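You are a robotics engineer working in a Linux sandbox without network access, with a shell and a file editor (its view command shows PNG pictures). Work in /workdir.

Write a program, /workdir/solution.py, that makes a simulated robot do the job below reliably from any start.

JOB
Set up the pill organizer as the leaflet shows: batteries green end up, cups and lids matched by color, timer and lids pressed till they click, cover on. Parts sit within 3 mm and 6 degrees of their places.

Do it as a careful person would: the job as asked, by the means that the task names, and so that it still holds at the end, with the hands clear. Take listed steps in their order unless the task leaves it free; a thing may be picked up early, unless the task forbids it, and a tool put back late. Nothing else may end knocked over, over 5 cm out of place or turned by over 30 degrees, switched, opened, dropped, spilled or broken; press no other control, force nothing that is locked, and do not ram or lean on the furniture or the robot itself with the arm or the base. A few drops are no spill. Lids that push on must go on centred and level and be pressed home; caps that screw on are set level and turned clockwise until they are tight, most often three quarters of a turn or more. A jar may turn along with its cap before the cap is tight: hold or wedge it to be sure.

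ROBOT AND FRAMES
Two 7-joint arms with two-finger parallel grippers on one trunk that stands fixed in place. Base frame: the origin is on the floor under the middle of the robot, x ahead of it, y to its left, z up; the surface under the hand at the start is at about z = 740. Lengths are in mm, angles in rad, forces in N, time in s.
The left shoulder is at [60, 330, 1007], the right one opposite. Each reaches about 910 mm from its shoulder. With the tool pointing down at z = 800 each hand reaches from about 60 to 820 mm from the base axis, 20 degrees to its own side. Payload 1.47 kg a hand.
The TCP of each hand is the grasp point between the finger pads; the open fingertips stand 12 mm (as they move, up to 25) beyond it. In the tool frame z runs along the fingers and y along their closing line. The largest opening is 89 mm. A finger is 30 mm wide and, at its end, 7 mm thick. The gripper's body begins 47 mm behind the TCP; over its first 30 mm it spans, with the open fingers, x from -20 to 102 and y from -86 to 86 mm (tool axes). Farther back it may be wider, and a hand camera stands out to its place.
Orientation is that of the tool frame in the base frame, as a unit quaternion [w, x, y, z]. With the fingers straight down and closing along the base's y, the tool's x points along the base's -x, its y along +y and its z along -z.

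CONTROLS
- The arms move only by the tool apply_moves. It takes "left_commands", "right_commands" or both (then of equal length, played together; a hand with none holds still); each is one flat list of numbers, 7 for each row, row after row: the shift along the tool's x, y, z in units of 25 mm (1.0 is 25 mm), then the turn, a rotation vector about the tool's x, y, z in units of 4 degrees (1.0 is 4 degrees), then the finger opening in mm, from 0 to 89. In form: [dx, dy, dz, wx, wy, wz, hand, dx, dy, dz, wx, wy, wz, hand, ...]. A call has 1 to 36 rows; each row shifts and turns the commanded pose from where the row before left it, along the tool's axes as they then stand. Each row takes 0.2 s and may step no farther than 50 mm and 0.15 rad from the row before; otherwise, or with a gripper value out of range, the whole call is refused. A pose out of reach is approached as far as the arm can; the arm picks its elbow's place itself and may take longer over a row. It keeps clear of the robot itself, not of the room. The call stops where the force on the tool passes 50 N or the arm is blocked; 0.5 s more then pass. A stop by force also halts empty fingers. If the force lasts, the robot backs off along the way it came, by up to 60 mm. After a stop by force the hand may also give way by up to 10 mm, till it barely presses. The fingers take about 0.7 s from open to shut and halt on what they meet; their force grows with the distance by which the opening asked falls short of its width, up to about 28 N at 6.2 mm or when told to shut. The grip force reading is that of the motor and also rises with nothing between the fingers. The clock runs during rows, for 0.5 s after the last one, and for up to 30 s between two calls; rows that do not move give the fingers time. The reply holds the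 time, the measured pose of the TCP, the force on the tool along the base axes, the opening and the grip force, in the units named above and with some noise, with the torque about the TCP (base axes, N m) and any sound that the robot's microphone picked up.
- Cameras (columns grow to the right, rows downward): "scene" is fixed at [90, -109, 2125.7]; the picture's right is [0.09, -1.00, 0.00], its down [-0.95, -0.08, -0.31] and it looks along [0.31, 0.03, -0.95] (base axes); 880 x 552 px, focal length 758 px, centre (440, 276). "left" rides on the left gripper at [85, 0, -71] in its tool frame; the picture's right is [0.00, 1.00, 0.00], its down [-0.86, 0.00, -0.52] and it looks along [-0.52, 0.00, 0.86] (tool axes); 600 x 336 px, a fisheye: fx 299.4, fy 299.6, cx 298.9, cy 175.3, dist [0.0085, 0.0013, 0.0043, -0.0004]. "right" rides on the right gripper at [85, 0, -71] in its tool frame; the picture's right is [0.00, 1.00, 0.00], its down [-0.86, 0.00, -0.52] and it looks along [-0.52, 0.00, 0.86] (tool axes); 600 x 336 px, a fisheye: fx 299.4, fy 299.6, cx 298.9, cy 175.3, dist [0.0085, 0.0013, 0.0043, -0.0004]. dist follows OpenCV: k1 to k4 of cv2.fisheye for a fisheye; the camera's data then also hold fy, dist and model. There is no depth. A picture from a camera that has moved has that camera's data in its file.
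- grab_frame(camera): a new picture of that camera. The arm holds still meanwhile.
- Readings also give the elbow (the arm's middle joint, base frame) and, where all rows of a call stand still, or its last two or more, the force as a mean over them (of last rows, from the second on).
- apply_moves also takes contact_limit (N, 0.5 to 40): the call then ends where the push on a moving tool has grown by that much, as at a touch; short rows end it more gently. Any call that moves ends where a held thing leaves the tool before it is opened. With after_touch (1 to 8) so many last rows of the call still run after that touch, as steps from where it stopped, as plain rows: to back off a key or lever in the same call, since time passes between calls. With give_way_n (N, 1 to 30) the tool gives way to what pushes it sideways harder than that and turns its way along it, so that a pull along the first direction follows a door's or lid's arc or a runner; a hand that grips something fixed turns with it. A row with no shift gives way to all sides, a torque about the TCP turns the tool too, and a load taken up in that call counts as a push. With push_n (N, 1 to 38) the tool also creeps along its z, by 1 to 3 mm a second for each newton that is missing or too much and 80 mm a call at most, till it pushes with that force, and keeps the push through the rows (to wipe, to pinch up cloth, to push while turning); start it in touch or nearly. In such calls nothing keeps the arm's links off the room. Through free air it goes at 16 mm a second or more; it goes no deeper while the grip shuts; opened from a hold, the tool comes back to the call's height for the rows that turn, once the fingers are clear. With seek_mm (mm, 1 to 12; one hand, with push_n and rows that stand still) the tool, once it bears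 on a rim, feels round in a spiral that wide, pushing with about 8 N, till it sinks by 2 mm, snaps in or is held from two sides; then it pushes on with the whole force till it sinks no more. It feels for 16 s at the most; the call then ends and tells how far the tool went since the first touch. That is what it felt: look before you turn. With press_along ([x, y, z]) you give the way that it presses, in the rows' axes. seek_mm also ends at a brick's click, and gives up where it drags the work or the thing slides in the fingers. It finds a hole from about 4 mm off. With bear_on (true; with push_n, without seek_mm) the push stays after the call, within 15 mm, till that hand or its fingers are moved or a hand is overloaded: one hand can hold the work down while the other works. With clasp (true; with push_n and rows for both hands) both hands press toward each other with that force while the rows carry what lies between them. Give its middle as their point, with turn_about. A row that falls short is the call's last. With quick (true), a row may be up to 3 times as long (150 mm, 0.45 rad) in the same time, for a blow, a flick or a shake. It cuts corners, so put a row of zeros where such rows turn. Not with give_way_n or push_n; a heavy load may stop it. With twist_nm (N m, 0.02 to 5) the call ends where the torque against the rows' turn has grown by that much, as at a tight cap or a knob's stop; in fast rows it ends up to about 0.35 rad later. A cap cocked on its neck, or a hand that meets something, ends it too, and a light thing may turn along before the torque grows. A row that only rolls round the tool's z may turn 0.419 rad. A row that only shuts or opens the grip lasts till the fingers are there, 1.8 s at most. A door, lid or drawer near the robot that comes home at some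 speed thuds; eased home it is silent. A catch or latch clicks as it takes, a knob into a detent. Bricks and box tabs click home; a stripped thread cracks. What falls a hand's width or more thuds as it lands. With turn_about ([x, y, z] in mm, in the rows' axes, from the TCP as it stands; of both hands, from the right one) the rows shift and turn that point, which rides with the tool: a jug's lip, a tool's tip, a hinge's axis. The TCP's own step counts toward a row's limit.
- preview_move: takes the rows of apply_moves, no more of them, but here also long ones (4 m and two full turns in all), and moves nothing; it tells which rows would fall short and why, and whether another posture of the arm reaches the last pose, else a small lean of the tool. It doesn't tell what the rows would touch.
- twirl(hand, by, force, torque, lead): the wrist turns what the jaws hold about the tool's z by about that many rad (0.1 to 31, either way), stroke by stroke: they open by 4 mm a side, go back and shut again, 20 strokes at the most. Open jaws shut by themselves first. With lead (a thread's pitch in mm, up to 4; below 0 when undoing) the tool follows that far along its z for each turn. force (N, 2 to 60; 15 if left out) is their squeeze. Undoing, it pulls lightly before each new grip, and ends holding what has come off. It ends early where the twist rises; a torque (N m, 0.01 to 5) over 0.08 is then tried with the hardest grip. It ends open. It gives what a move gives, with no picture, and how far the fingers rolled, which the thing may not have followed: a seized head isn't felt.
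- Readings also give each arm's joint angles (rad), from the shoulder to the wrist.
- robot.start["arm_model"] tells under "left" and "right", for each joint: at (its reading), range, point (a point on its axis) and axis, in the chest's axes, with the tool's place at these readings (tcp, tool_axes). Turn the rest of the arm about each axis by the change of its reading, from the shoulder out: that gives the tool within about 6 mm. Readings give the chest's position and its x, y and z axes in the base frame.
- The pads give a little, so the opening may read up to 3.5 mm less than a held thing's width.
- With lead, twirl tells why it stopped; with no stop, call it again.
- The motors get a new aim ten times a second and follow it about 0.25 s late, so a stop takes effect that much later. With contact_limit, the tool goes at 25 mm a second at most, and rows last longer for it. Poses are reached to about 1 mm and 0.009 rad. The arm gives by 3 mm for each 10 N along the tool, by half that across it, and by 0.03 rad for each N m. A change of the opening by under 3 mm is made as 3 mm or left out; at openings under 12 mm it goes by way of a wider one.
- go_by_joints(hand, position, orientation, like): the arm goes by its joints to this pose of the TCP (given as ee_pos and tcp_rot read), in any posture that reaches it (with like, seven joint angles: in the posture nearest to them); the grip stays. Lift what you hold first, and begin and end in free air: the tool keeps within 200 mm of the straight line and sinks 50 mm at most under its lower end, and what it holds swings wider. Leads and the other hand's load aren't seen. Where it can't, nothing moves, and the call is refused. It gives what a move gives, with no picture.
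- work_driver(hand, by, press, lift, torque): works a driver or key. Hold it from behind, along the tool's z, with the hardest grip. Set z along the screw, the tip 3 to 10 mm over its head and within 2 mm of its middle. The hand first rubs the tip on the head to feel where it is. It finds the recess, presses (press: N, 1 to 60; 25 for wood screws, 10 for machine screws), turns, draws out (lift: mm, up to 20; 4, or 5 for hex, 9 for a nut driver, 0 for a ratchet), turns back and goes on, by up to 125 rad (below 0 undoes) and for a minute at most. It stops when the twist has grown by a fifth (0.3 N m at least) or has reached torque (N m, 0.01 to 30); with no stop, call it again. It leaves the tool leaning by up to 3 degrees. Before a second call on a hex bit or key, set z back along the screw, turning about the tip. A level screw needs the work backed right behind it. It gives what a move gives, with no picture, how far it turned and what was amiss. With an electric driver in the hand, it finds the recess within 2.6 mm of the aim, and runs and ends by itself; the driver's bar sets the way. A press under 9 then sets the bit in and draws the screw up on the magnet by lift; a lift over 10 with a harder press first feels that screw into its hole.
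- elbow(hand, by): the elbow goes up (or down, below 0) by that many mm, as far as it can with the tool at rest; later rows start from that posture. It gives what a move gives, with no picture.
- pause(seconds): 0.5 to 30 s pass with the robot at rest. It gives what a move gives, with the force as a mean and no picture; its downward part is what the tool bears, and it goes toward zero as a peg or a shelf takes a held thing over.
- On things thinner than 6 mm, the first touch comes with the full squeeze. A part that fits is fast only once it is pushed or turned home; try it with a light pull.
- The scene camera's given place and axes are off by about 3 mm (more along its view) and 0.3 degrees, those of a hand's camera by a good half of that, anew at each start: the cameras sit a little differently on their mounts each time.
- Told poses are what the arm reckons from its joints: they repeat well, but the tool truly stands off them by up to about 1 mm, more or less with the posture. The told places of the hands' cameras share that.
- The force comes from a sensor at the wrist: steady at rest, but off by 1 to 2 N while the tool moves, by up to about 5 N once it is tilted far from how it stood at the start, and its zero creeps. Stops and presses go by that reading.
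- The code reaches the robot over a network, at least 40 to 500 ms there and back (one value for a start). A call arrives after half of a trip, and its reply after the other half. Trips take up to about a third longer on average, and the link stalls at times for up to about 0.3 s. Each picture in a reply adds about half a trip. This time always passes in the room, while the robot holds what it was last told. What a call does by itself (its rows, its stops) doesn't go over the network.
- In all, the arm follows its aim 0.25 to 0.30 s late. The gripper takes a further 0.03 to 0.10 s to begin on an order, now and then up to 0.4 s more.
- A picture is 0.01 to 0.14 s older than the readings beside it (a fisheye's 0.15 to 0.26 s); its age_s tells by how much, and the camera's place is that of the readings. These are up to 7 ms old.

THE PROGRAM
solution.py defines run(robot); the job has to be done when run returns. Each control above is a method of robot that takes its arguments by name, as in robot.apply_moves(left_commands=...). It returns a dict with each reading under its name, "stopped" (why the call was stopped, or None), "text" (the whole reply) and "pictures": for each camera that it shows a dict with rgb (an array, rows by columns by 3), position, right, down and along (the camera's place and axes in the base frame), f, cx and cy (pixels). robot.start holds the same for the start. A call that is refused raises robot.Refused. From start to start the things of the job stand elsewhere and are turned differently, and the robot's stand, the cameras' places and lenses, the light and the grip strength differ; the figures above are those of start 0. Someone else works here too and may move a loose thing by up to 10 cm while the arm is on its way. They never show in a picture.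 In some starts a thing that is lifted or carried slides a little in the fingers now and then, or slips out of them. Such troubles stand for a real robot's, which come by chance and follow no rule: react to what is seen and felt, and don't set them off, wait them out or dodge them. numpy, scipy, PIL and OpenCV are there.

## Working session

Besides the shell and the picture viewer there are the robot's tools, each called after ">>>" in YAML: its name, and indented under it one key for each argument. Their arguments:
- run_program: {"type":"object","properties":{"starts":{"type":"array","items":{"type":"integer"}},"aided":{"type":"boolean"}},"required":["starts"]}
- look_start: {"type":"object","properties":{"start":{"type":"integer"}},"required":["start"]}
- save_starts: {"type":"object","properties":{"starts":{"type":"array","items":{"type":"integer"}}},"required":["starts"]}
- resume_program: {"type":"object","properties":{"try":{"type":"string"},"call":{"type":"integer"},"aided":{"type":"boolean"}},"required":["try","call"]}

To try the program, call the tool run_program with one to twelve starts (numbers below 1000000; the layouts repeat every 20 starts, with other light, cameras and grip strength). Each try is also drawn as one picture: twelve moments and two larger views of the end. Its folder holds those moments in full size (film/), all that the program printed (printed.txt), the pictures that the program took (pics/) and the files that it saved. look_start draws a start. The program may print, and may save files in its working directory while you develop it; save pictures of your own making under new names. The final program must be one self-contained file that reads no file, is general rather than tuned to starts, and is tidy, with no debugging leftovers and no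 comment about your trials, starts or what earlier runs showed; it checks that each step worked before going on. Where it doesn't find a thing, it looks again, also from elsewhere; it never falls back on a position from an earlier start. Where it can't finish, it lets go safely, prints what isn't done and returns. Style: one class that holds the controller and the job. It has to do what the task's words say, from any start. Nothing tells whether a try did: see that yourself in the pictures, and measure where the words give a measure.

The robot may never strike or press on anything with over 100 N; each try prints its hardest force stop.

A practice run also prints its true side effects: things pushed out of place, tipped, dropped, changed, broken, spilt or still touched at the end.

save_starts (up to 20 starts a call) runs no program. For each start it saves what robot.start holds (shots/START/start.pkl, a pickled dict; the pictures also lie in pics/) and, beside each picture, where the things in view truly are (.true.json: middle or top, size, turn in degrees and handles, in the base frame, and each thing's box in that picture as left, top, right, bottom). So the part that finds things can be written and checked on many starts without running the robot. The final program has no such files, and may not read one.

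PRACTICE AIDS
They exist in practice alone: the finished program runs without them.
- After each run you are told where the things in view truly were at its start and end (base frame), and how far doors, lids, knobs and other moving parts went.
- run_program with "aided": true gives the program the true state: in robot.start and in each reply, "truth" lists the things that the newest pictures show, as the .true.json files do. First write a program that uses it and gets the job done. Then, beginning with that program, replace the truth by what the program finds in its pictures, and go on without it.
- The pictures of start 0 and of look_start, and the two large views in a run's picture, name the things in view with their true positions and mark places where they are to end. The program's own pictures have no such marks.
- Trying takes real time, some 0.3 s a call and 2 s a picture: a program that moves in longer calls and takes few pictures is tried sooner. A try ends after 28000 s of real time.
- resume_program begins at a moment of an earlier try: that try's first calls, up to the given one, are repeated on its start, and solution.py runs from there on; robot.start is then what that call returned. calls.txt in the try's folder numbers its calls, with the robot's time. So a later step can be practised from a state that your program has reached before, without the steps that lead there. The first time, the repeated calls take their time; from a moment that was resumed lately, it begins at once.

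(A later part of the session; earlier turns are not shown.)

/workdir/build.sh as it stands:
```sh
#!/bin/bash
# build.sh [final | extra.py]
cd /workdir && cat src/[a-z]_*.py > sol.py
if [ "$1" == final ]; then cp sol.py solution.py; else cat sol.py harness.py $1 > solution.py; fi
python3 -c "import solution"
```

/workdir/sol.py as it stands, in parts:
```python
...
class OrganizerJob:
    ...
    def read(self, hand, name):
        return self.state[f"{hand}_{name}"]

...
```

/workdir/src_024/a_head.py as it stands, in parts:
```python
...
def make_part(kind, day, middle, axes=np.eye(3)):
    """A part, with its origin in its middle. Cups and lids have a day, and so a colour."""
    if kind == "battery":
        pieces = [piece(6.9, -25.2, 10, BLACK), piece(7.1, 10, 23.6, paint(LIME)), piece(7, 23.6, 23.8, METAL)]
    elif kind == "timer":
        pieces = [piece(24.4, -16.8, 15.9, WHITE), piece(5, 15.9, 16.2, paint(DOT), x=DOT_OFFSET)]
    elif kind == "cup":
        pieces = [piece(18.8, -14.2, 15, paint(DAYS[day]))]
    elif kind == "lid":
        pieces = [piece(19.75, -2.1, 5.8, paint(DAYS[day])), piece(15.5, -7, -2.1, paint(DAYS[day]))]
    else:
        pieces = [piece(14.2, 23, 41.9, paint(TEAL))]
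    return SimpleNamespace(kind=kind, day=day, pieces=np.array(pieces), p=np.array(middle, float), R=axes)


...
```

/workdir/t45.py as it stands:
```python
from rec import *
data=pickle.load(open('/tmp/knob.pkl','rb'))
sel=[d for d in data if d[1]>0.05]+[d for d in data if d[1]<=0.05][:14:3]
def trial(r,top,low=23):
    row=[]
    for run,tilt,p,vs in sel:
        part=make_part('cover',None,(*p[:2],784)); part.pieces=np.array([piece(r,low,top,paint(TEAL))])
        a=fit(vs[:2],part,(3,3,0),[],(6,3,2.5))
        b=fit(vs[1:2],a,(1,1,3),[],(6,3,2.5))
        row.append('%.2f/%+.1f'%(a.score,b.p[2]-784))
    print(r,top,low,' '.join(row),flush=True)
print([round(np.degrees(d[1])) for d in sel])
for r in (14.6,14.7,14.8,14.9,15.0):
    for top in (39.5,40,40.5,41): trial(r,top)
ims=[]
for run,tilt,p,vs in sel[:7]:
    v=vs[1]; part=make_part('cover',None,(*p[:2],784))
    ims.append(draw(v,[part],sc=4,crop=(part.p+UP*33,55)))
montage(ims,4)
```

View /workdir/v/a.png

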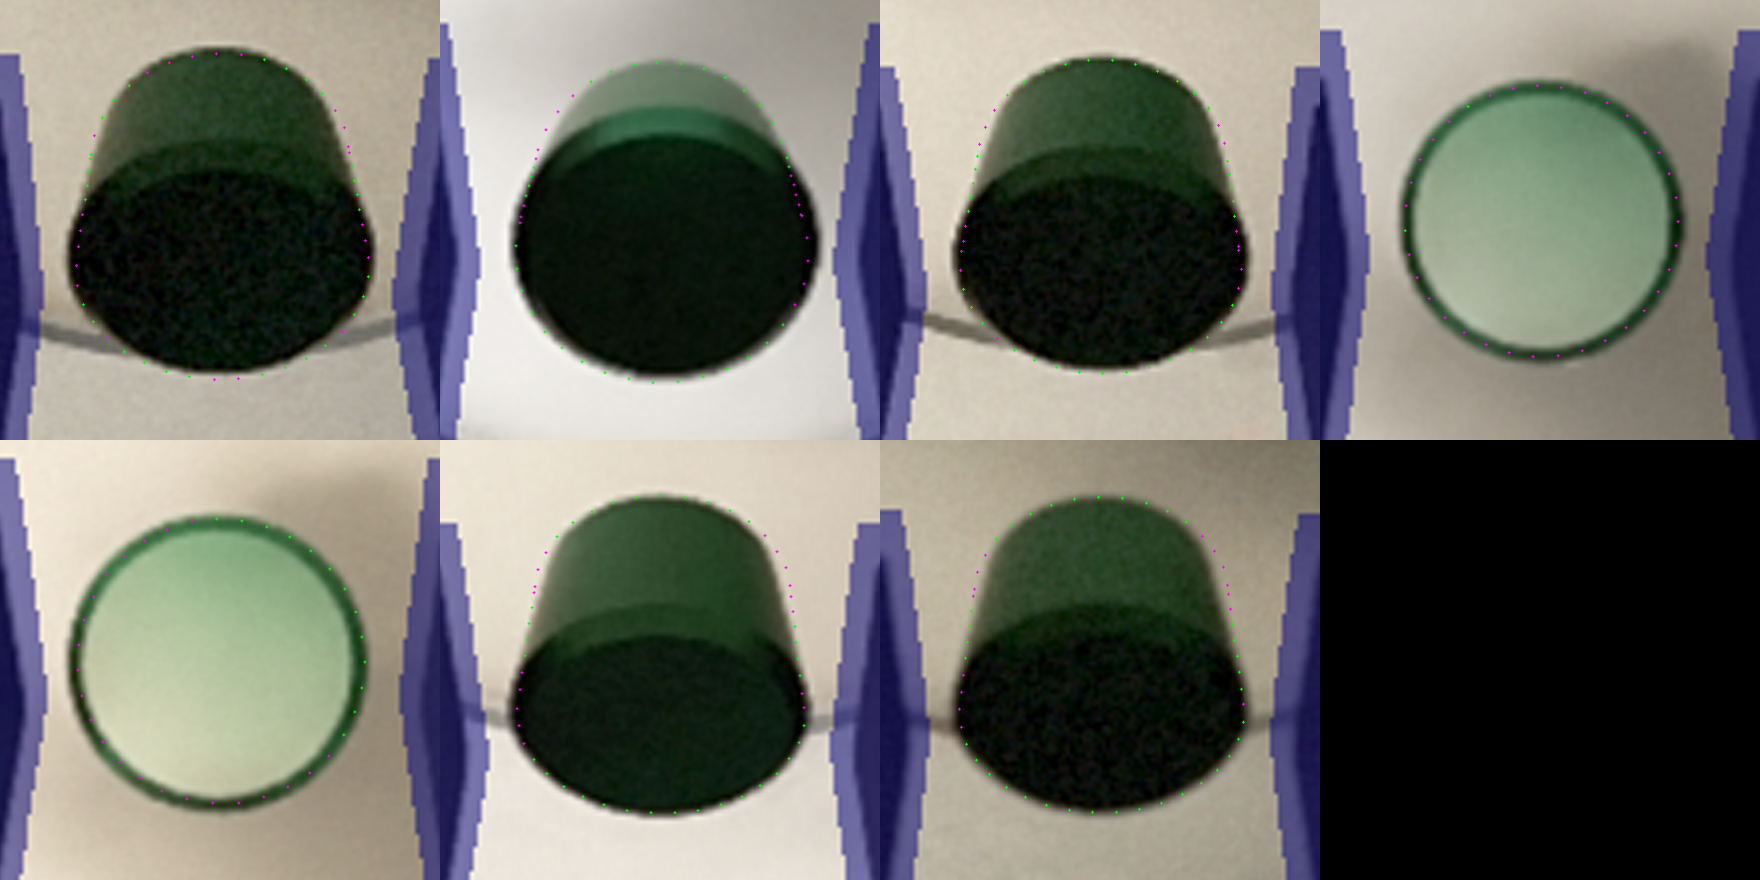

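```bash
cd /workdir && python3 - <<'E'
s=open('t45.py').read()
s=s[:s.index('for r in (')]+"""
trial(14.2,41.9,23)
for r,top in ((14.8,40.3),(14.9,40),(14.9,40.3),(15,40)):
    for low in (23,24,24.5,25): trial(r,top,low)
"""
open('t45.py','w').write(s)
E
python3 t45.py; grep -n "def mark_of" -A8 src/*.py; sed -n 100,114p src/c_find.py; grep -n "23 \*\|, 24, GREY" src/*.py
```

```text
[5, 20, 5, 45, 45, 0, 0, 0, 0, 0]
14.2 41.9 23 0.70/-0.3 0.62/+0.1 0.68/-0.2 0.56/+5.3 0.49/+5.4 0.70/+0.4 0.74/+0.0 0.71/-0.1 0.70/+0.2 0.72/-0.1
14.8 40.3 23 0.73/+0.2 0.71/-0.6 0.74/+0.3 0.90/+2.0 0.84/+2.3 0.69/+0.7 0.68/+0.3 0.64/+0.2 0.71/+0.5 0.70/+0.2
14.8 40.3 24 0.68/+0.6 0.74/+0.1 0.73/+0.9 0.90/+2.0 0.84/+2.3 0.61/+1.2 0.67/+0.8 0.66/+0.6 0.65/+0.9 0.68/+0.6
14.8 40.3 24.5 0.67/+0.8 0.73/+0.4 0.70/+1.0 0.90/+2.0 0.84/+2.3 0.56/+1.3 0.62/+0.9 0.63/+0.8 0.61/+1.0 0.67/+0.8
14.8 40.3 25 0.70/+0.8 0.73/+0.6 0.68/+0.9 0.90/+2.0 0.84/+2.3 0.54/+1.3 0.59/+0.9 0.58/+0.8 0.59/+1.0 0.64/+0.9
14.9 40 23 0.72/+0.2 0.71/-0.6 0.73/+0.4 0.90/+1.5 0.89/+1.8 0.65/+0.8 0.66/+0.4 0.63/+0.2 0.70/+0.6 0.69/+0.3
14.9 40 24 0.68/+0.6 0.72/+0.0 0.72/+0.9 0.90/+1.5 0.89/+1.8 0.59/+1.2 0.64/+0.8 0.64/+0.6 0.62/+0.9 0.68/+0.7
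14.9 40 24.5 0.68/+0.7 0.75/+0.2 0.69/+0.8 0.90/+1.5 0.89/+1.8 0.51/+1.2 0.59/+0.8 0.58/+0.7 0.58/+0.9 0.64/+0.8
14.9 40 25 0.67/+0.8 0.74/+0.5 0.68/+0.9 0.90/+1.5 0.89/+1.8 0.50/+1.3 0.57/+0.8 0.57/+0.8 0.57/+1.0 0.61/+0.9
14.9 40.3 23 0.68/-0.1 0.71/-1.0 0.68/-0.1 0.90/+1.2 0.90/+1.5 0.63/+0.4 0.65/+0.1 0.61/-0.1 0.70/+0.3 0.68/-0.0
14.9 40.3 24 0.68/+0.3 0.71/-0.4 0.71/+0.6 0.90/+1.2 0.90/+1.5 0.65/+0.9 0.68/+0.5 0.64/+0.3 0.67/+0.7 0.67/+0.4
14.9 40.3 24.5 0.67/+0.5 0.71/-0.1 0.70/+0.7 0.90/+1.2 0.90/+1.5 0.59/+1.0 0.65/+0.6 0.64/+0.4 0.63/+0.7 0.65/+0.5
14.9 40.3 25 0.66/+0.6 0.73/+0.1 0.67/+0.7 0.90/+1.2 0.90/+1.5 0.54/+1.0 0.61/+0.6 0.61/+0.5 0.60/+0.7 0.64/+0.6
15 40 23 0.68/-0.1 0.68/-1.1 0.68/+0.0 0.90/+0.7 0.90/+1.0 0.61/+0.5 0.61/+0.1 0.59/-0.1 0.68/+0.3 0.63/+0.0
15 40 24 0.67/+0.3 0.72/-0.5 0.70/+0.5 0.90/+0.7 0.90/+1.0 0.60/+0.8 0.65/+0.4 0.63/+0.2 0.65/+0.6 0.65/+0.3
15 40 24.5 0.65/+0.4 0.74/-0.3 0.67/+0.5 0.90/+0.7 0.90/+1.0 0.56/+0.9 0.60/+0.4 0.62/+0.3 0.59/+0.6 0.64/+0.5
15 40 25 0.65/+0.5 0.73/-0.0 0.66/+0.6 0.90/+0.7 0.90/+1.0 0.53/+0.9 0.59/+0.5 0.58/+0.5 0.58/+0.7 0.61/+0.6
src/c_stray.py:27:def mark_of(part):
src/c_stray.py-28-    """The number of a part's most colourful piece, and where its middle is on the part."""
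src/c_stray.py-29-    number = np.ptp(part.pieces[:, 6:], axis=1).argmax()
src/c_stray.py-30-    return number, np.array([*part.pieces[number, :2], part.pieces[number, 4:6].mean()])
src/c_stray.py-31-
src/c_stray.py-32-
src/c_stray.py-33-def flipped(part):
src/c_stray.py-34-    """A part with its first piece turned end for end."""
src/c_stray.py-35-    return changed(part, p=part.p + part.R[:, 2] * part.pieces[0, 4:6].sum(), R=part.R * [1, -1, -1])
    for day, colour in enumerate(DAYS):
        for kind, z in (("cup", TABLE + 15), ("lid", TABLE + 10)):
            for place, _, area in blobs(view, coloured(view, colour), z):
                if 250 < area < 2800:
                    yield [make_part(kind, day, (*place[:2], TABLE + KINDS[kind].height / 2))]
    for place, _, area in blobs(view, coloured(view, LIME), TABLE + 43):
        if 30 < area < 450:
            yield [make_part("battery", None, (*place[:2], TABLE + 25.2))]
    for place, _, area in blobs(view, coloured(view, TEAL), TABLE + 79):
        if 250 < area < 1400:
            yield [make_part("cover", None, (*place[:2], TABLE + 44))]
    for place, _, area in blobs(view, coloured(view, DOT), TABLE + 35):
        if 25 < area < 200:
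            turns = [turned(UP * yaw) for yaw in np.arange(16) * np.pi / 8]
            yield [make_part("timer", None, place - axes @ [DOT_OFFSET, 0, 17.5], axes) for axes in turns]
src/d_plan.py:138:        pieces = np.vstack([pieces, piece(KINDS["cover"].radius, -44, 24, GREY)])
src/e_job.py:246:            barriers.append([(part.R[:, 2], part.p + 23 * part.R[:, 2])])
```

```bash
cd /workdir && sed -i 's/piece(14.2, 23, 41.9, paint(TEAL))/piece(14.9, 23, 40, paint(TEAL))/' src/a_head.py && ./build.sh final && diff final_024.py solution.py
```

```text
78c78
<         pieces = [piece(14.2, 23, 41.9, paint(TEAL))]
---
>         pieces = [piece(14.9, 23, 40, paint(TEAL))]
```

>>> run_program:
  starts: [52,53,54,57,58,59,60,61,62,63,76,96]

```text
start 52: the program ran to its end; ended at 823 s after 366 calls; force stops 0; side effects: none; picture: runs/026_start52/film.png
truly, at the start (base frame, mm): pill organizer base middle [498.0, -62.0, 762.0], turned -96.0 degrees; day cup middle [296.0, 109.0, 755.0], turned 149.0 degrees; day cup middle [499.0, 273.0, 755.0], turned 166.0 degrees; day cup middle [462.0, 125.0, 755.0], turned -84.0 degrees; day cup middle [504.0, 202.0, 755.0], turned -107.0 degrees; day cup middle [435.0, 205.0, 755.0], turned 9.0 degrees; day cup middle [537.0, 112.0, 755.0], turned -91.0 degrees; day cup middle [609.0, 100.0, 755.0], turned 62.0 degrees; timer battery middle [679.0, 96.0, 765.0], turned 107.0 degrees; timer battery middle [389.0, 271.0, 765.0], turned -124.0 degrees; dust cover middle [592.0, -388.0, 784.0], turned -86.0 degrees; day lid middle [471.0, -607.0, 747.0], turned 105.0 degrees; day lid middle [657.0, -233.0, 747.0], turned -114.0 degrees; day lid middle [430.0, -350.0, 747.0], turned -17.0 degrees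; day lid middle [430.0, -488.0, 747.0], turned 33.0 degrees; day lid middle [499.0, -224.0, 747.0], turned 166.0 degrees
truly, at the end (base frame, mm): pill organizer base middle [498.0, -62.0, 762.0], turned -96.0 degrees; day cup middle [433.0, -54.0, 769.0], turned 145.0 degrees; day cup middle [463.0, -5.0, 769.0], turned 134.0 degrees; day cup middle [520.0, 1.0, 769.0], turned -97.0 degrees; day cup middle [561.0, -39.0, 769.0], turned -108.0 degrees; day cup middle [555.0, -96.0, 769.0], turned -34.0 degrees; day cup middle [506.0, -127.0, 769.0], turned -171.0 degrees; day cup middle [452.0, -108.0, 769.0], turned 7.0 degrees; dust cover middle [500.0, -61.0, 798.0], turned -49.0 degrees; day lid middle [433.0, -54.0, 785.0], turned 74.0 degrees; day lid middle [463.0, -5.0, 785.0], turned -24.0 degrees; day lid middle [520.0, 1.0, 785.0], turned 32.0 degrees; day lid middle [561.0, -39.0, 785.0], turned 47.0 degrees; day lid middle [555.0, -96.0, 785.0], turned 147.0 degrees; day lid middle [506.0, -127.0, 785.0], turned -60.0 degrees; day lid middle [452.0, -108.0, 785.0], turned -148.0 degrees
timer: it is not where it was
The organizer is set up.

start 53: the program ran to its end; ended at 827 s after 383 calls; force stops 0; side effects: none; picture: runs/026_start53/film.png
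truly, at the start (base frame, mm): pill organizer base middle [547.0, -65.0, 762.0], turned -90.0 degrees; day cup middle [321.0, 176.0, 755.0], turned 15.0 degrees; day cup middle [511.0, 256.0, 755.0], turned -97.0 degrees; day cup middle [408.0, 188.0, 755.0], turned 8.0 degrees; day cup middle [527.0, 186.0, 755.0], turned -80.0 degrees; day cup middle [444.0, 119.0, 755.0], turned -119.0 degrees; day cup middle [548.0, 121.0, 755.0], turned -97.0 degrees; day cup middle [715.0, 14.0, 755.0], turned -2.0 degrees; timer battery middle [464.0, 250.0, 765.0], turned 57.0 degrees; timer battery middle [603.0, 116.0, 765.0], turned -160.0 degrees; dust cover middle [618.0, -396.0, 784.0], turned -85.0 degrees; day lid middle [305.0, -446.0, 747.0], turned -148.0 degrees; day lid middle [630.0, -246.0, 747.0], turned -66.0 degrees; day lid middle [368.0, -245.0, 747.0], turned -106.0 degrees; day lid middle [360.0, -352.0, 747.0], turned -10.0 degrees; day lid middle [524.0, -256.0, 747.0], turned 178.0 degrees
truly, at the end (base frame, mm): pill organizer base middle [548.0, -65.0, 762.0], turned -90.0 degrees; day cup middle [481.0, -64.0, 769.0], turned 2.0 degrees; day cup middle [507.0, -13.0, 769.0], turned -166.0 degrees; day cup middle [563.0, 0.0, 769.0], turned -16.0 degrees; day cup middle [607.0, -36.0, 769.0], turned -77.0 degrees; day cup middle [608.0, -94.0, 769.0], turned -140.0 degrees; day cup middle [563.0, -129.0, 769.0], turned -116.0 degrees; day cup middle [507.0, -116.0, 769.0], turned -72.0 degrees; dust cover middle [549.0, -64.0, 798.0], turned -49.0 degrees; day lid middle [481.0, -64.0, 785.0], turned -90.0 degrees; day lid middle [507.0, -13.0, 785.0], turned -19.0 degrees; day lid middle [563.0, 0.0, 785.0], turned -67.0 degrees; day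 lid middle [607.0, -36.0, 785.0], turned -7.0 degrees; day lid middle [608.0, -94.0, 785.0], turned -178.0 degrees; day lid middle [563.0, -129.0, 785.0], turned -57.0 degrees; day lid middle [507.0, -116.0, 785.0], turned -68.0 degrees
yellow lid: it slipped out of the fingers
The organizer is set up.

start 54: the program ran to its end; ended at 672 s after 336 calls; force stops 0; side effects: none; picture: runs/026_start54/film.png
truly, at the start (base frame, mm): pill organizer base middle [558.0, -3.0, 762.0], turned -96.0 degrees; day cup middle [353.0, 309.0, 755.0], turned 155.0 degrees; day cup middle [492.0, 323.0, 755.0], turned -78.0 degrees; day cup middle [335.0, 212.0, 755.0], turned 21.0 degrees; day cup middle [458.0, 257.0, 755.0], turned -33.0 degrees; day cup middle [275.0, 43.0, 755.0], turned 157.0 degrees; day cup middle [529.0, 164.0, 755.0], turned -87.0 degrees; day cup middle [596.0, 164.0, 755.0], turned -66.0 degrees; timer battery middle [553.0, 222.0, 765.0], turned -30.0 degrees; timer battery middle [670.0, 149.0, 765.0], turned 124.0 degrees; dust cover middle [606.0, -320.0, 784.0], turned -90.0 degrees; day lid middle [382.0, -493.0, 747.0], turned -109.0 degrees; day lid middle [652.0, -177.0, 747.0], turned -79.0 degrees; day lid middle [336.0, -139.0, 747.0], turned -67.0 degrees; day lid middle [292.0, -372.0, 747.0], turned 30.0 degrees; day lid middle [559.0, -167.0, 747.0], turned -88.0 degrees
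truly, at the end (base frame, mm): pill organizer base middle [558.0, -3.0, 762.0], turned -97.0 degrees; day cup middle [493.0, 4.0, 769.0], turned 121.0 degrees; day cup middle [524.0, 53.0, 769.0], turned -158.0 degrees; day cup middle [580.0, 59.0, 769.0], turned -6.0 degrees; day cup middle [621.0, 19.0, 769.0], turned -42.0 degrees; day cup middle [614.0, -38.0, 769.0], turned 156.0 degrees; day cup middle [566.0, -69.0, 769.0], turned -117.0 degrees; day cup middle [511.0, -50.0, 769.0], turned 11.0 degrees; dust cover middle [559.0, -2.0, 798.0], turned -57.0 degrees; day lid middle [493.0, 4.0, 785.0], turned -64.0 degrees; day lid middle [524.0, 53.0, 785.0], turned -24.0 degrees; day lid middle [580.0, 59.0, 785.0], turned -54.0 degrees; day lid middle [621.0, 19.0, 785.0], turned 31.0 degrees; day lid middle [614.0, -38.0, 785.0], turned -139.0 degrees; day lid middle [566.0, -69.0, 785.0], turned -30.0 degrees; day lid middle [511.0, -50.0, 785.0], turned -178.0 degrees
The organizer is set up.

start 57: the program ran to its end; ended at 692 s after 338 calls; force stops 0; side effects: none; picture: runs/026_start57/film.png
truly, at the start (base frame, mm): pill organizer base middle [547.0, -115.0, 762.0], turned -90.0 degrees; day cup middle [323.0, 151.0, 755.0], turned -136.0 degrees; day cup middle [503.0, 208.0, 755.0], turned 175.0 degrees; day cup middle [292.0, 35.0, 755.0], turned 141.0 degrees; day cup middle [460.0, 107.0, 755.0], turned -122.0 degrees; day cup middle [402.0, 40.0, 755.0], turned -84.0 degrees; day cup middle [524.0, 72.0, 755.0], turned -93.0 degrees; day cup middle [599.0, 67.0, 755.0], turned -89.0 degrees; timer battery middle [751.0, 193.0, 765.0], turned 173.0 degrees; timer battery middle [660.0, 28.0, 765.0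], turned 176.0 degrees; dust cover middle [612.0, -430.0, 784.0], turned -89.0 degrees; day lid middle [349.0, -512.0, 747.0], turned -96.0 degrees; day lid middle [628.0, -285.0, 747.0], turned -96.0 degrees; day lid middle [322.0, -224.0, 747.0], turned 84.0 degrees; day lid middle [335.0, -396.0, 747.0], turned 27.0 degrees; day lid middle [549.0, -295.0, 747.0], turned -96.0 degrees
truly, at the end (base frame, mm): pill organizer base middle [547.0, -115.0, 762.0], turned -90.0 degrees; day cup middle [481.0, -115.0, 769.0], turned -140.0 degrees; day cup middle [506.0, -63.0, 769.0], turned 159.0 degrees; day cup middle [562.0, -50.0, 769.0], turned 127.0 degrees; day cup middle [606.0, -86.0, 769.0], turned -100.0 degrees; day cup middle [607.0, -144.0, 769.0], turned -122.0 degrees; day cup middle [562.0, -179.0, 769.0], turned -77.0 degrees; day cup middle [506.0, -167.0, 769.0], turned -115.0 degrees; dust cover middle [548.0, -115.0, 798.0], turned -55.0 degrees; day lid middle [481.0, -115.0, 785.0], turned -35.0 degrees; day lid middle [506.0, -63.0, 785.0], turned -40.0 degrees; day lid middle [562.0, -50.0, 785.0], turned 111.0 degrees; day lid middle [606.0, -86.0, 785.0], turned 45.0 degrees; day lid middle [607.0, -144.0, 785.0], turned -61.0 degrees; day lid middle [562.0, -179.0, 785.0], turned -7.0 degrees; day lid middle [506.0, -167.0, 785.0], turned 99.0 degrees
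The organizer is set up.

start 58: the program ran to its end; ended at 773 s after 375 calls; force stops 0; side effects: none; picture: runs/026_start58/film.png
truly, at the start (base frame, mm): pill organizer base middle [638.0, -16.0, 762.0], turned -92.0 degrees; day cup middle [352.0, 239.0, 755.0], turned 144.0 degrees; day cup middle [515.0, 316.0, 755.0], turned 175.0 degrees; day cup middle [460.0, 228.0, 755.0], turned -93.0 degrees; day cup middle [567.0, 233.0, 755.0], turned -91.0 degrees; day cup middle [423.0, 16.0, 755.0], turned -85.0 degrees; day cup middle [504.0, 143.0, 755.0], turned 80.0 degrees; day cup middle [650.0, 170.0, 755.0], turned -111.0 degrees; timer battery middle [707.0, 118.0, 765.0], turned 170.0 degrees; timer battery middle [468.0, 74.0, 765.0], turned 116.0 degrees; dust cover middle [739.0, -356.0, 784.0], turned -83.0 degrees; day lid middle [427.0, -517.0, 747.0], turned 158.0 degrees; day lid middle [641.0, -195.0, 747.0], turned -84.0 degrees; day lid middle [520.0, -256.0, 747.0], turned -64.0 degrees; day lid middle [339.0, -340.0, 747.0], turned -99.0 degrees; day lid middle [578.0, -177.0, 747.0], turned -107.0 degrees
truly, at the end (base frame, mm): pill organizer base middle [637.0, -17.0, 762.0], turned -92.0 degrees; day cup middle [571.0, -15.0, 769.0], turned 128.0 degrees; day cup middle [598.0, 37.0, 769.0], turned 148.0 degrees; day cup middle [654.0, 47.0, 769.0], turned -154.0 degrees; day cup middle [698.0, 11.0, 769.0], turned -85.0 degrees; day cup middle [696.0, -47.0, 769.0], turned -125.0 degrees; day cup middle [651.0, -81.0, 769.0], turned 95.0 degrees; day cup middle [595.0, -67.0, 769.0], turned -133.0 degrees; dust cover middle [639.0, -16.0, 798.0], turned -47.0 degrees; day lid middle [571.0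, -15.0, 785.0], turned -152.0 degrees; day lid middle [598.0, 37.0, 785.0], turned -3.0 degrees; day lid middle [654.0, 47.0, 785.0], turned -31.0 degrees; day lid middle [698.0, 11.0, 785.0], turned -99.0 degrees; day lid middle [696.0, -47.0, 785.0], turned -130.0 degrees; day lid middle [651.0, -81.0, 785.0], turned -171.0 degrees; day lid middle [595.0, -67.0, 785.0], turned 142.0 degrees
cover: it slipped out of the fingers
The organizer is set up.

start 59: the program ran to its end; ended at 664 s after 346 calls; force stops 0; side effects: none; picture: runs/026_start59/film.png
truly, at the start (base frame, mm): pill organizer base middle [547.0, -15.0, 762.0], turned -90.0 degrees; day cup middle [366.0, 287.0, 755.0], turned -35.0 degrees; day cup middle [438.0, 302.0, 755.0], turned 48.0 degrees; day cup middle [300.0, 138.0, 755.0], turned 42.0 degrees; day cup middle [373.0, 155.0, 755.0], turned -116.0 degrees; day cup middle [461.0, 153.0, 755.0], turned -87.0 degrees; day cup middle [544.0, 196.0, 755.0], turned -85.0 degrees; day cup middle [621.0, 173.0, 755.0], turned -180.0 degrees; timer battery middle [646.0, 355.0, 765.0], turned 6.0 degrees; timer battery middle [690.0, 165.0, 765.0], turned 146.0 degrees; dust cover middle [668.0, -346.0, 784.0], turned -87.0 degrees; day lid middle [398.0, -516.0, 747.0], turned 180.0 degrees; day lid middle [655.0, -196.0, 747.0], turned 85.0 degrees; day lid middle [338.0, -166.0, 747.0], turned -133.0 degrees; day lid middle [425.0, -297.0, 747.0], turned -85.0 degrees; day lid middle [398.0, -83.0, 747.0], turned -84.0 degrees
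truly, at the end (base frame, mm): pill organizer base middle [547.0, -15.0, 762.0], turned -90.0 degrees; day cup middle [481.0, -15.0, 769.0], turned -66.0 degrees; day cup middle [506.0, 37.0, 769.0], turned 19.0 degrees; day cup middle [562.0, 49.0, 769.0], turned 24.0 degrees; day cup middle [607.0, 13.0, 769.0], turned -86.0 degrees; day cup middle [607.0, -44.0, 769.0], turned -109.0 degrees; day cup middle [562.0, -79.0, 769.0], turned -126.0 degrees; day cup middle [506.0, -67.0, 769.0], turned 134.0 degrees; dust cover middle [548.0, -15.0, 798.0], turned -52.0 degrees; day lid middle [481.0, -15.0, 785.0], turned -124.0 degrees; day lid middle [506.0, 37.0, 785.0], turned 132.0 degrees; day lid middle [562.0, 49.0, 785.0], turned -117.0 degrees; day lid middle [607.0, 13.0, 785.0], turned -87.0 degrees; day lid middle [607.0, -44.0, 785.0], turned -88.0 degrees; day lid middle [562.0, -79.0, 785.0], turned -30.0 degrees; day lid middle [506.0, -67.0, 785.0], turned -142.0 degrees
The organizer is set up.

start 60: the program ran to its end; ended at 954 s after 417 calls; force stops 0; side effects: none; picture: runs/026_start60/film.png
truly, at the start (base frame, mm): pill organizer base middle [537.0, -19.0, 762.0], turned -88.0 degrees; day cup middle [326.0, 151.0, 755.0], turned -83.0 degrees; day cup middle [442.0, 287.0, 755.0], turned -129.0 degrees; day cup middle [440.0, 213.0, 755.0], turned 120.0 degrees; day cup middle [523.0, 279.0, 755.0], turned -108.0 degrees; day cup middle [363.0, 82.0, 755.0], turned -96.0 degrees; day cup middle [500.0, 135.0, 755.0], turned -110.0 degrees; day cup middle [578.0, 140.0, 755.0], turned -95.0 degrees; timer battery middle [558.0, 215.0, 765.0], turned 41.0 degrees; timer battery middle [654.0, 126.0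, 765.0], turned 29.0 degrees; dust cover middle [669.0, -331.0, 784.0], turned -100.0 degrees; day lid middle [491.0, -413.0, 747.0], turned 38.0 degrees; day lid middle [599.0, -170.0, 747.0], turned -83.0 degrees; day lid middle [461.0, -255.0, 747.0], turned -134.0 degrees; day lid middle [405.0, -418.0, 747.0], turned -38.0 degrees; day lid middle [484.0, -177.0, 747.0], turned -59.0 degrees
truly, at the end (base frame, mm): pill organizer base middle [537.0, -19.0, 762.0], turned -88.0 degrees; day cup middle [471.0, -21.0, 769.0], turned -89.0 degrees; day cup middle [494.0, 31.0, 769.0], turned -157.0 degrees; day cup middle [550.0, 45.0, 769.0], turned 102.0 degrees; day cup middle [596.0, 12.0, 769.0], turned -113.0 degrees; day cup middle [598.0, -46.0, 769.0], turned -101.0 degrees; day cup middle [554.0, -83.0, 769.0], turned -125.0 degrees; day cup middle [497.0, -72.0, 769.0], turned -173.0 degrees; dust cover middle [538.0, -19.0, 798.0], turned -67.0 degrees; day lid middle [471.0, -21.0, 785.0], turned 84.0 degrees; day lid middle [494.0, 31.0, 785.0], turned 0.0 degrees; day lid middle [550.0, 45.0, 785.0], turned -98.0 degrees; day lid middle [596.0, 12.0, 785.0], turned -56.0 degrees; day lid middle [598.0, -46.0, 785.0], turned -55.0 degrees; day lid middle [554.0, -83.0, 785.0], turned 20.0 degrees; day lid middle [497.0, -72.0, 785.0], turned 67.0 degrees
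pink cup: it is not where it was
green lid: it slipped out of the fingers
The organizer is set up.

start 61: the program ran to its end; ended at 790 s after 340 calls; force stops 0; side effects: none; picture: runs/026_start61/film.png
truly, at the start (base frame, mm): pill organizer base middle [556.0, -49.0, 762.0], turned -93.0 degrees; day cup middle [312.0, 192.0, 755.0], turned 80.0 degrees; day cup middle [419.0, 312.0, 755.0], turned -32.0 degrees; day cup middle [476.0, 136.0, 755.0], turned -86.0 degrees; day cup middle [527.0, 240.0, 755.0], turned -86.0 degrees; day cup middle [312.0, 10.0, 755.0], turned -171.0 degrees; day cup middle [540.0, 150.0, 755.0], turned 57.0 degrees; day cup middle [620.0, 125.0, 755.0], turned -83.0 degrees; timer battery middle [679.0, 97.0, 765.0], turned -159.0 degrees; timer battery middle [431.0, 231.0, 765.0], turned -59.0 degrees; dust cover middle [715.0, -371.0, 784.0], turned -96.0 degrees; day lid middle [394.0, -527.0, 747.0], turned -177.0 degrees; day lid middle [679.0, -206.0, 747.0], turned -64.0 degrees; day lid middle [543.0, -317.0, 747.0], turned -94.0 degrees; day lid middle [452.0, -420.0, 747.0], turned -96.0 degrees; day lid middle [544.0, -206.0, 747.0], turned 15.0 degrees
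truly, at the end (base frame, mm): pill organizer base middle [557.0, -49.0, 762.0], turned -93.0 degrees; day cup middle [491.0, -45.0, 769.0], turned 66.0 degrees; day cup middle [519.0, 5.0, 769.0], turned -65.0 degrees; day cup middle [575.0, 15.0, 769.0], turned -102.0 degrees; day cup middle [618.0, -24.0, 769.0], turned -96.0 degrees; day cup middle [615.0, -81.0, 769.0], turned -165.0 degrees; day cup middle [568.0, -114.0, 769.0], turned 26.0 degrees; day cup middle [512.0, -98.0, 769.0], turned -127.0 degrees; dust cover middle [558.0, -49.0, 798.0], turned -63.0 degrees; day lid middle [491.0, -45.0, 785.0], turned -123.0 degrees; day lid middle [519.0, 5.0, 785.0], turned 20.0 degrees; day lid middle [575.0, 15.0, 785.0], turned -52.0 degrees; day lid middle [618.0, -24.0, 785.0], turned -83.0 degrees; day lid middle [615.0, -81.0, 785.0], turned -5.0 degrees; day lid middle [568.0, -114.0, 785.0], turned -62.0 degrees; day lid middle [512.0, -98.0, 785.0], turned -110.0 degrees
The organizer is set up.

start 62: the program ran to its end; ended at 824 s after 375 calls; force stops 0; side effects: none; picture: runs/026_start62/film.png
truly, at the start (base frame, mm): pill organizer base middle [569.0, -80.0, 762.0], turned -92.0 degrees; day cup middle [384.0, 261.0, 755.0], turned -31.0 degrees; day cup middle [521.0, 276.0, 755.0], turned 79.0 degrees; day cup middle [401.0, 74.0, 755.0], turned -137.0 degrees; day cup middle [495.0, 155.0, 755.0], turned -97.0 degrees; day cup middle [478.0, 74.0, 755.0], turned -80.0 degrees; day cup middle [596.0, 77.0, 755.0], turned -84.0 degrees; day cup middle [750.0, 21.0, 755.0], turned -83.0 degrees; timer battery middle [413.0, 147.0, 765.0], turned 115.0 degrees; timer battery middle [715.0, -98.0,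 765.0], turned -160.0 degrees; dust cover middle [645.0, -381.0, 784.0], turned -97.0 degrees; day lid middle [500.0, -531.0, 747.0], turned 26.0 degrees; day lid middle [737.0, -174.0, 747.0], turned -93.0 degrees; day lid middle [474.0, -238.0, 747.0], turned 83.0 degrees; day lid middle [403.0, -445.0, 747.0], turned -23.0 degrees; day lid middle [654.0, -236.0, 747.0], turned -92.0 degrees
truly, at the end (base frame, mm): pill organizer base middle [569.0, -80.0, 762.0], turned -92.0 degrees; day cup middle [504.0, -77.0, 769.0], turned -60.0 degrees; day cup middle [531.0, -26.0, 769.0], turned 48.0 degrees; day cup middle [587.0, -16.0, 769.0], turned -174.0 degrees; day cup middle [630.0, -53.0, 769.0], turned -90.0 degrees; day cup middle [628.0, -111.0, 769.0], turned -110.0 degrees; day cup middle [582.0, -145.0, 769.0], turned -101.0 degrees; day cup middle [526.0, -129.0, 769.0], turned -163.0 degrees; dust cover middle [570.0, -79.0, 798.0], turned -65.0 degrees; day lid middle [504.0, -77.0, 785.0], turned 72.0 degrees; day lid middle [531.0, -26.0, 785.0], turned -33.0 degrees; day lid middle [587.0, -16.0, 785.0], turned 121.0 degrees; day lid middle [630.0, -53.0, 785.0], turned -9.0 degrees; day lid middle [628.0, -111.0, 785.0], turned -141.0 degrees; day lid middle [582.0, -145.0, 785.0], turned 159.0 degrees; day lid middle [526.0, -129.0, 785.0], turned -16.0 degrees
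blue cup: it is not where it was
The organizer is set up.

start 63: the program ran to its end; ended at 757 s after 378 calls; force stops 0; side effects: none; picture: runs/026_start63/film.png
truly, at the start (base frame, mm): pill organizer base middle [543.0, -122.0, 762.0], turned -95.0 degrees; day cup middle [369.0, 95.0, 755.0], turned 135.0 degrees; day cup middle [546.0, 303.0, 755.0], turned 17.0 degrees; day cup middle [363.0, -26.0, 755.0], turned -96.0 degrees; day cup middle [487.0, 114.0, 755.0], turned -2.0 degrees; day cup middle [433.0, 52.0, 755.0], turned -87.0 degrees; day cup middle [665.0, 55.0, 755.0], turned -114.0 degrees; day cup middle [542.0, 96.0, 755.0], turned 92.0 degrees; timer battery middle [679.0, 156.0, 765.0], turned -72.0 degrees; timer battery middle [499.0, 198.0, 765.0], turned 159.0 degrees; dust cover middle [618.0, -440.0, 784.0], turned -92.0 degrees; day lid middle [408.0, -572.0, 747.0], turned 19.0 degrees; day lid middle [675.0, -293.0, 747.0], turned -117.0 degrees; day lid middle [455.0, -388.0, 747.0], turned -93.0 degrees; day lid middle [478.0, -505.0, 747.0], turned 157.0 degrees; day lid middle [521.0, -284.0, 747.0], turned -94.0 degrees
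truly, at the end (base frame, mm): pill organizer base middle [542.0, -124.0, 762.0], turned -94.0 degrees; day cup middle [476.0, -118.0, 769.0], turned 126.0 degrees; day cup middle [505.0, -69.0, 769.0], turned -51.0 degrees; day cup middle [562.0, -60.0, 769.0], turned -125.0 degrees; day cup middle [604.0, -100.0, 769.0], turned 58.0 degrees; day cup middle [600.0, -157.0, 769.0], turned -136.0 degrees; day cup middle [552.0, -189.0, 769.0], turned -136.0 degrees; day cup middle [497.0, -172.0, 769.0], turned 19.0 degrees; dust cover middle [543.0, -123.0, 798.0], turned -58.0 degrees; day lid middle [476.0, -118.0, 785.0], turned 81.0 degrees; day lid middle [505.0, -69.0, 785.0], turned -60.0 degrees; day lid middle [562.0, -60.0, 785.0], turned -36.0 degrees; day lid middle [604.0, -100.0, 785.0], turned 160.0 degrees; day lid middle [600.0, -157.0, 785.0], turned -103.0 degrees; day lid middle [552.0, -189.0, 785.0], turned -119.0 degrees; day lid middle [497.0, -172.0, 785.0], turned -156.0 degrees
green cup: it slipped out of the fingers
The organizer is set up.

start 76: the program ran to its end; ended at 793 s after 366 calls; force stops 0; side effects: none; picture: runs/026_start76/film.png
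truly, at the start (base frame, mm): pill organizer base middle [647.0, -165.0, 762.0], turned -90.0 degrees; day cup middle [381.0, 129.0, 755.0], turned -46.0 degrees; day cup middle [618.0, 155.0, 755.0], turned 120.0 degrees; day cup middle [486.0, 50.0, 755.0], turned -178.0 degrees; day cup middle [549.0, 44.0, 755.0], turned -105.0 degrees; day cup middle [445.0, -120.0, 755.0], turned -88.0 degrees; day cup middle [627.0, 13.0, 755.0], turned -115.0 degrees; day cup middle [813.0, -54.0, 755.0], turned -70.0 degrees; timer battery middle [694.0, 192.0, 765.0], turned 99.0 degrees; timer battery middle [443.0, 96.0, 765.0], turned 50.0 degrees; dust cover middle [889.0, -508.0, 784.0], turned 116.0 degrees; day lid middle [538.0, -660.0, 747.0], turned 167.0 degrees; day lid middle [706.0, -321.0, 747.0], turned 163.0 degrees; day lid middle [469.0, -291.0, 747.0], turned -126.0 degrees; day lid middle [498.0, -538.0, 747.0], turned 148.0 degrees; day lid middle [632.0, -350.0, 747.0], turned 172.0 degrees
truly, at the end (base frame, mm): pill organizer base middle [647.0, -165.0, 762.0], turned -90.0 degrees; day cup middle [582.0, -166.0, 769.0], turned -84.0 degrees; day cup middle [606.0, -114.0, 769.0], turned 107.0 degrees; day cup middle [662.0, -101.0, 769.0], turned -179.0 degrees; day cup middle [707.0, -136.0, 769.0], turned -137.0 degrees; day cup middle [707.0, -193.0, 769.0], turned -165.0 degrees; day cup middle [663.0, -229.0, 769.0], turned -85.0 degrees; day cup middle [607.0, -217.0, 769.0], turned -121.0 degrees; dust cover middle [647.0, -165.0, 798.0], turned 140.0 degrees; day lid middle [582.0, -166.0, 785.0], turned -130.0 degrees; day lid middle [606.0, -114.0, 785.0], turned 134.0 degrees; day lid middle [662.0, -101.0, 785.0], turned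 -81.0 degrees; day lid middle [707.0, -136.0, 785.0], turned 169.0 degrees; day lid middle [707.0, -193.0, 785.0], turned 126.0 degrees; day lid middle [663.0, -229.0, 785.0], turned -75.0 degrees; day lid middle [607.0, -217.0, 785.0], turned 77.0 degrees
timer: the fingers did not close on it
The organizer is set up.

start 96: the program ran to its end; ended at 649 s after 338 calls; force stops 0; side effects: none; picture: runs/026_start96/film.png
truly, at the start (base frame, mm): pill organizer base middle [647.0, -165.0, 762.0], turned -90.0 degrees; day cup middle [381.0, 129.0, 755.0], turned -46.0 degrees; day cup middle [618.0, 155.0, 755.0], turned 120.0 degrees; day cup middle [486.0, 50.0, 755.0], turned -178.0 degrees; day cup middle [549.0, 44.0, 755.0], turned -105.0 degrees; day cup middle [445.0, -120.0, 755.0], turned -88.0 degrees; day cup middle [627.0, 13.0, 755.0], turned -115.0 degrees; day cup middle [813.0, -54.0, 755.0], turned -70.0 degrees; timer battery middle [694.0, 192.0, 765.0], turned 99.0 degrees; timer battery middle [443.0, 96.0, 765.0], turned 50.0 degrees; dust cover middle [889.0, -508.0, 784.0], turned 116.0 degrees; day lid middle [538.0, -660.0, 747.0], turned 167.0 degrees; day lid middle [706.0, -321.0, 747.0], turned 163.0 degrees; day lid middle [469.0, -291.0, 747.0], turned -126.0 degrees; day lid middle [498.0, -538.0, 747.0], turned 148.0 degrees; day lid middle [632.0, -350.0, 747.0], turned 172.0 degrees
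truly, at the end (base frame, mm): pill organizer base middle [647.0, -165.0, 762.0], turned -90.0 degrees; day cup middle [582.0, -165.0, 769.0], turned -84.0 degrees; day cup middle [607.0, -113.0, 769.0], turned 108.0 degrees; day cup middle [663.0, -100.0, 769.0], turned -180.0 degrees; day cup middle [707.0, -136.0, 769.0], turned -136.0 degrees; day cup middle [707.0, -194.0, 769.0], turned -116.0 degrees; day cup middle [663.0, -229.0, 769.0], turned -86.0 degrees; day cup middle [607.0, -216.0, 769.0], turned -119.0 degrees; dust cover middle [649.0, -165.0, 798.0], turned 144.0 degrees; day lid middle [582.0, -165.0, 785.0], turned -130.0 degrees; day lid middle [607.0, -113.0, 785.0], turned 134.0 degrees; day lid middle [663.0, -100.0, 785.0], turned -81.0 degrees; day lid middle [707.0, -136.0, 785.0], turned 169.0 degrees; day lid middle [707.0, -194.0, 785.0], turned 126.0 degrees; day lid middle [663.0, -229.0, 785.0], turned -74.0 degrees; day lid middle [607.0, -216.0, 785.0], turned 76.0 degrees
The organizer is set up.
```

```bash
cd /workdir && python3 - <<'E'
from PIL import Image, ImageDraw
import glob
S=[52,53,54,57,58,59,60,61,62,63,76,96]
W=Image.new('RGB',(4*440,3*276))
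for i,s in enumerate(S):
    fs=sorted(glob.glob(f'runs/026_start{s}/film/*'))
    im=Image.open(f'runs/026_start{s}/film.png').convert('RGB').crop((0,600,640,1000)).resize((440,276))
    cand=[f for f in fs if f.endswith('.png')]
    W.paste(im,(440*(i%4),276*(i//4))); ImageDraw.Draw(W).text((440*(i%4)+4,276*(i//4)+4),str(s),fill=(255,0,0))
print(fs)
W.save('v/end.png')
E
cmp solution.py runs/026_start96/solution.py && echo same; python3 -m pyflakes solution.py 2>&1 | head; grep -nE "open\(|pickle|truth|np\.load|imwrite|TODO" solution.py; grep -c "^class " solution.py; cat runs/026_*/printed.txt | sort | uniq -c
```

```text
['runs/026_start96/film/00_0s.png', 'runs/026_start96/film/01_24s.png', 'runs/026_start96/film/02_53s.png', 'runs/026_start96/film/03_78s.png', 'runs/026_start96/film/04_122s.png', 'runs/026_start96/film/05_154s.png', 'runs/026_start96/film/06_217s.png', 'runs/026_start96/film/07_273s.png', 'runs/026_start96/film/08_343s.png', 'runs/026_start96/film/09_428s.png', 'runs/026_start96/film/10_532s.png', 'runs/026_start96/film/11_649s.png']
same
python3.13: No module named pyflakes
511:    def is_open(view, place):
520:            if not is_open(view, part.p) or any(suits(old, (part.kind, part.day)) and apart(old, part) < 5 for old in tried):
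530:            if part.score > 0.45 and is_open(view, part.p):
1
     12 The organizer is set up.
      1 blue cup: it is not where it was
      1 cover: it slipped out of the fingers
      1 green cup: it slipped out of the fingers
      1 green lid: it slipped out of the fingers
      1 pink cup: it is not where it was
      1 timer: it is not where it was
      1 timer: the fingers did not close on it
      1 yellow lid: it slipped out of the fingers
```

View /workdir/v/end.png

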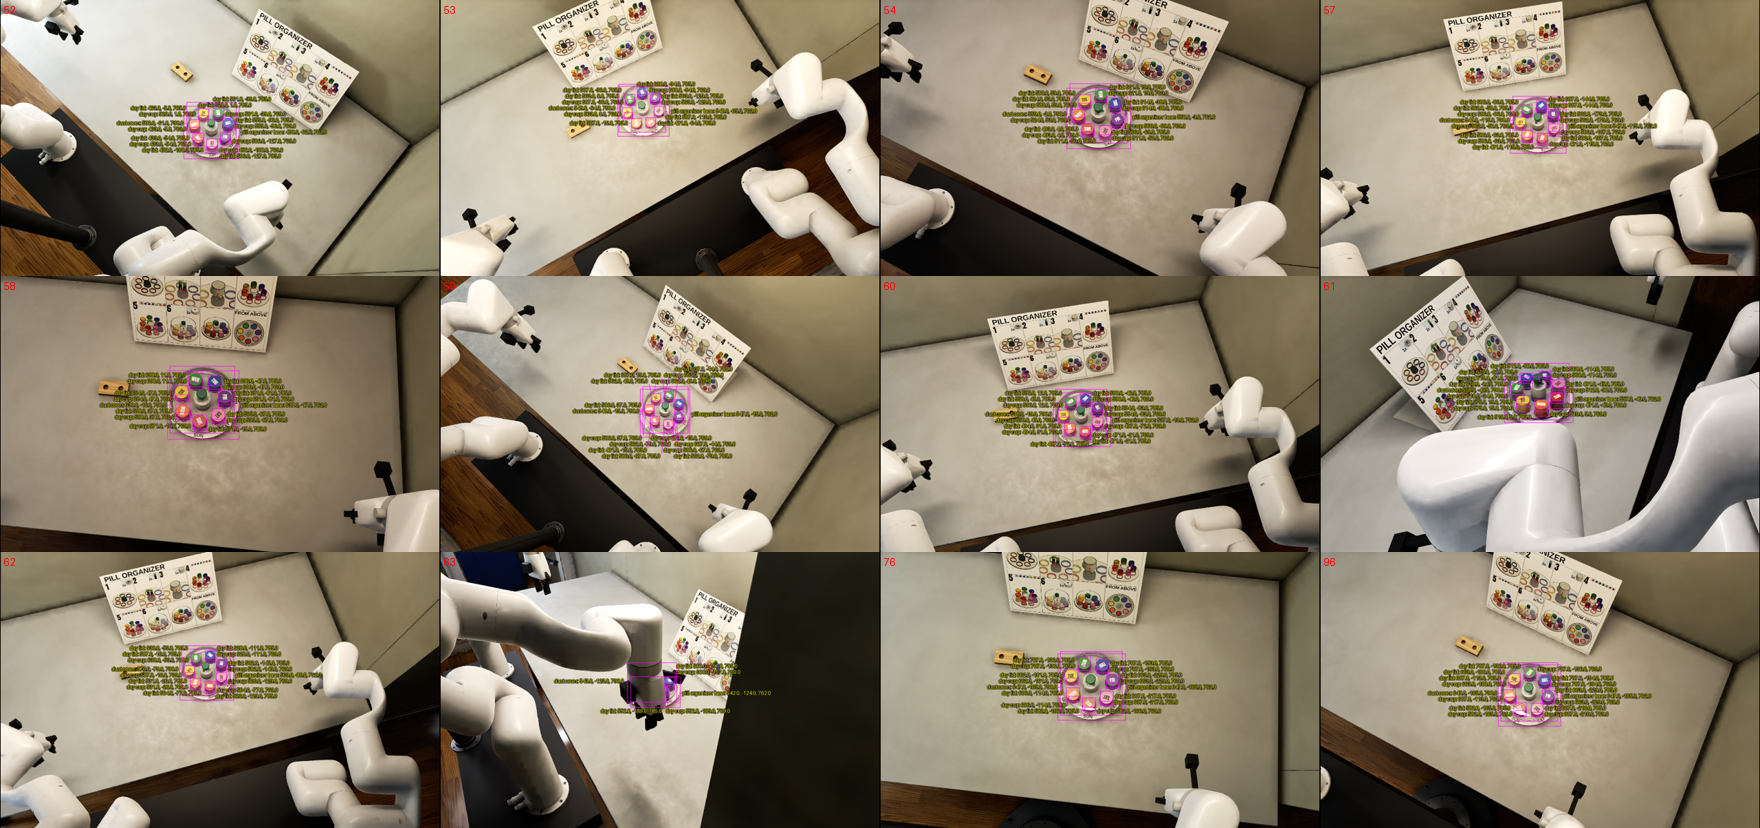

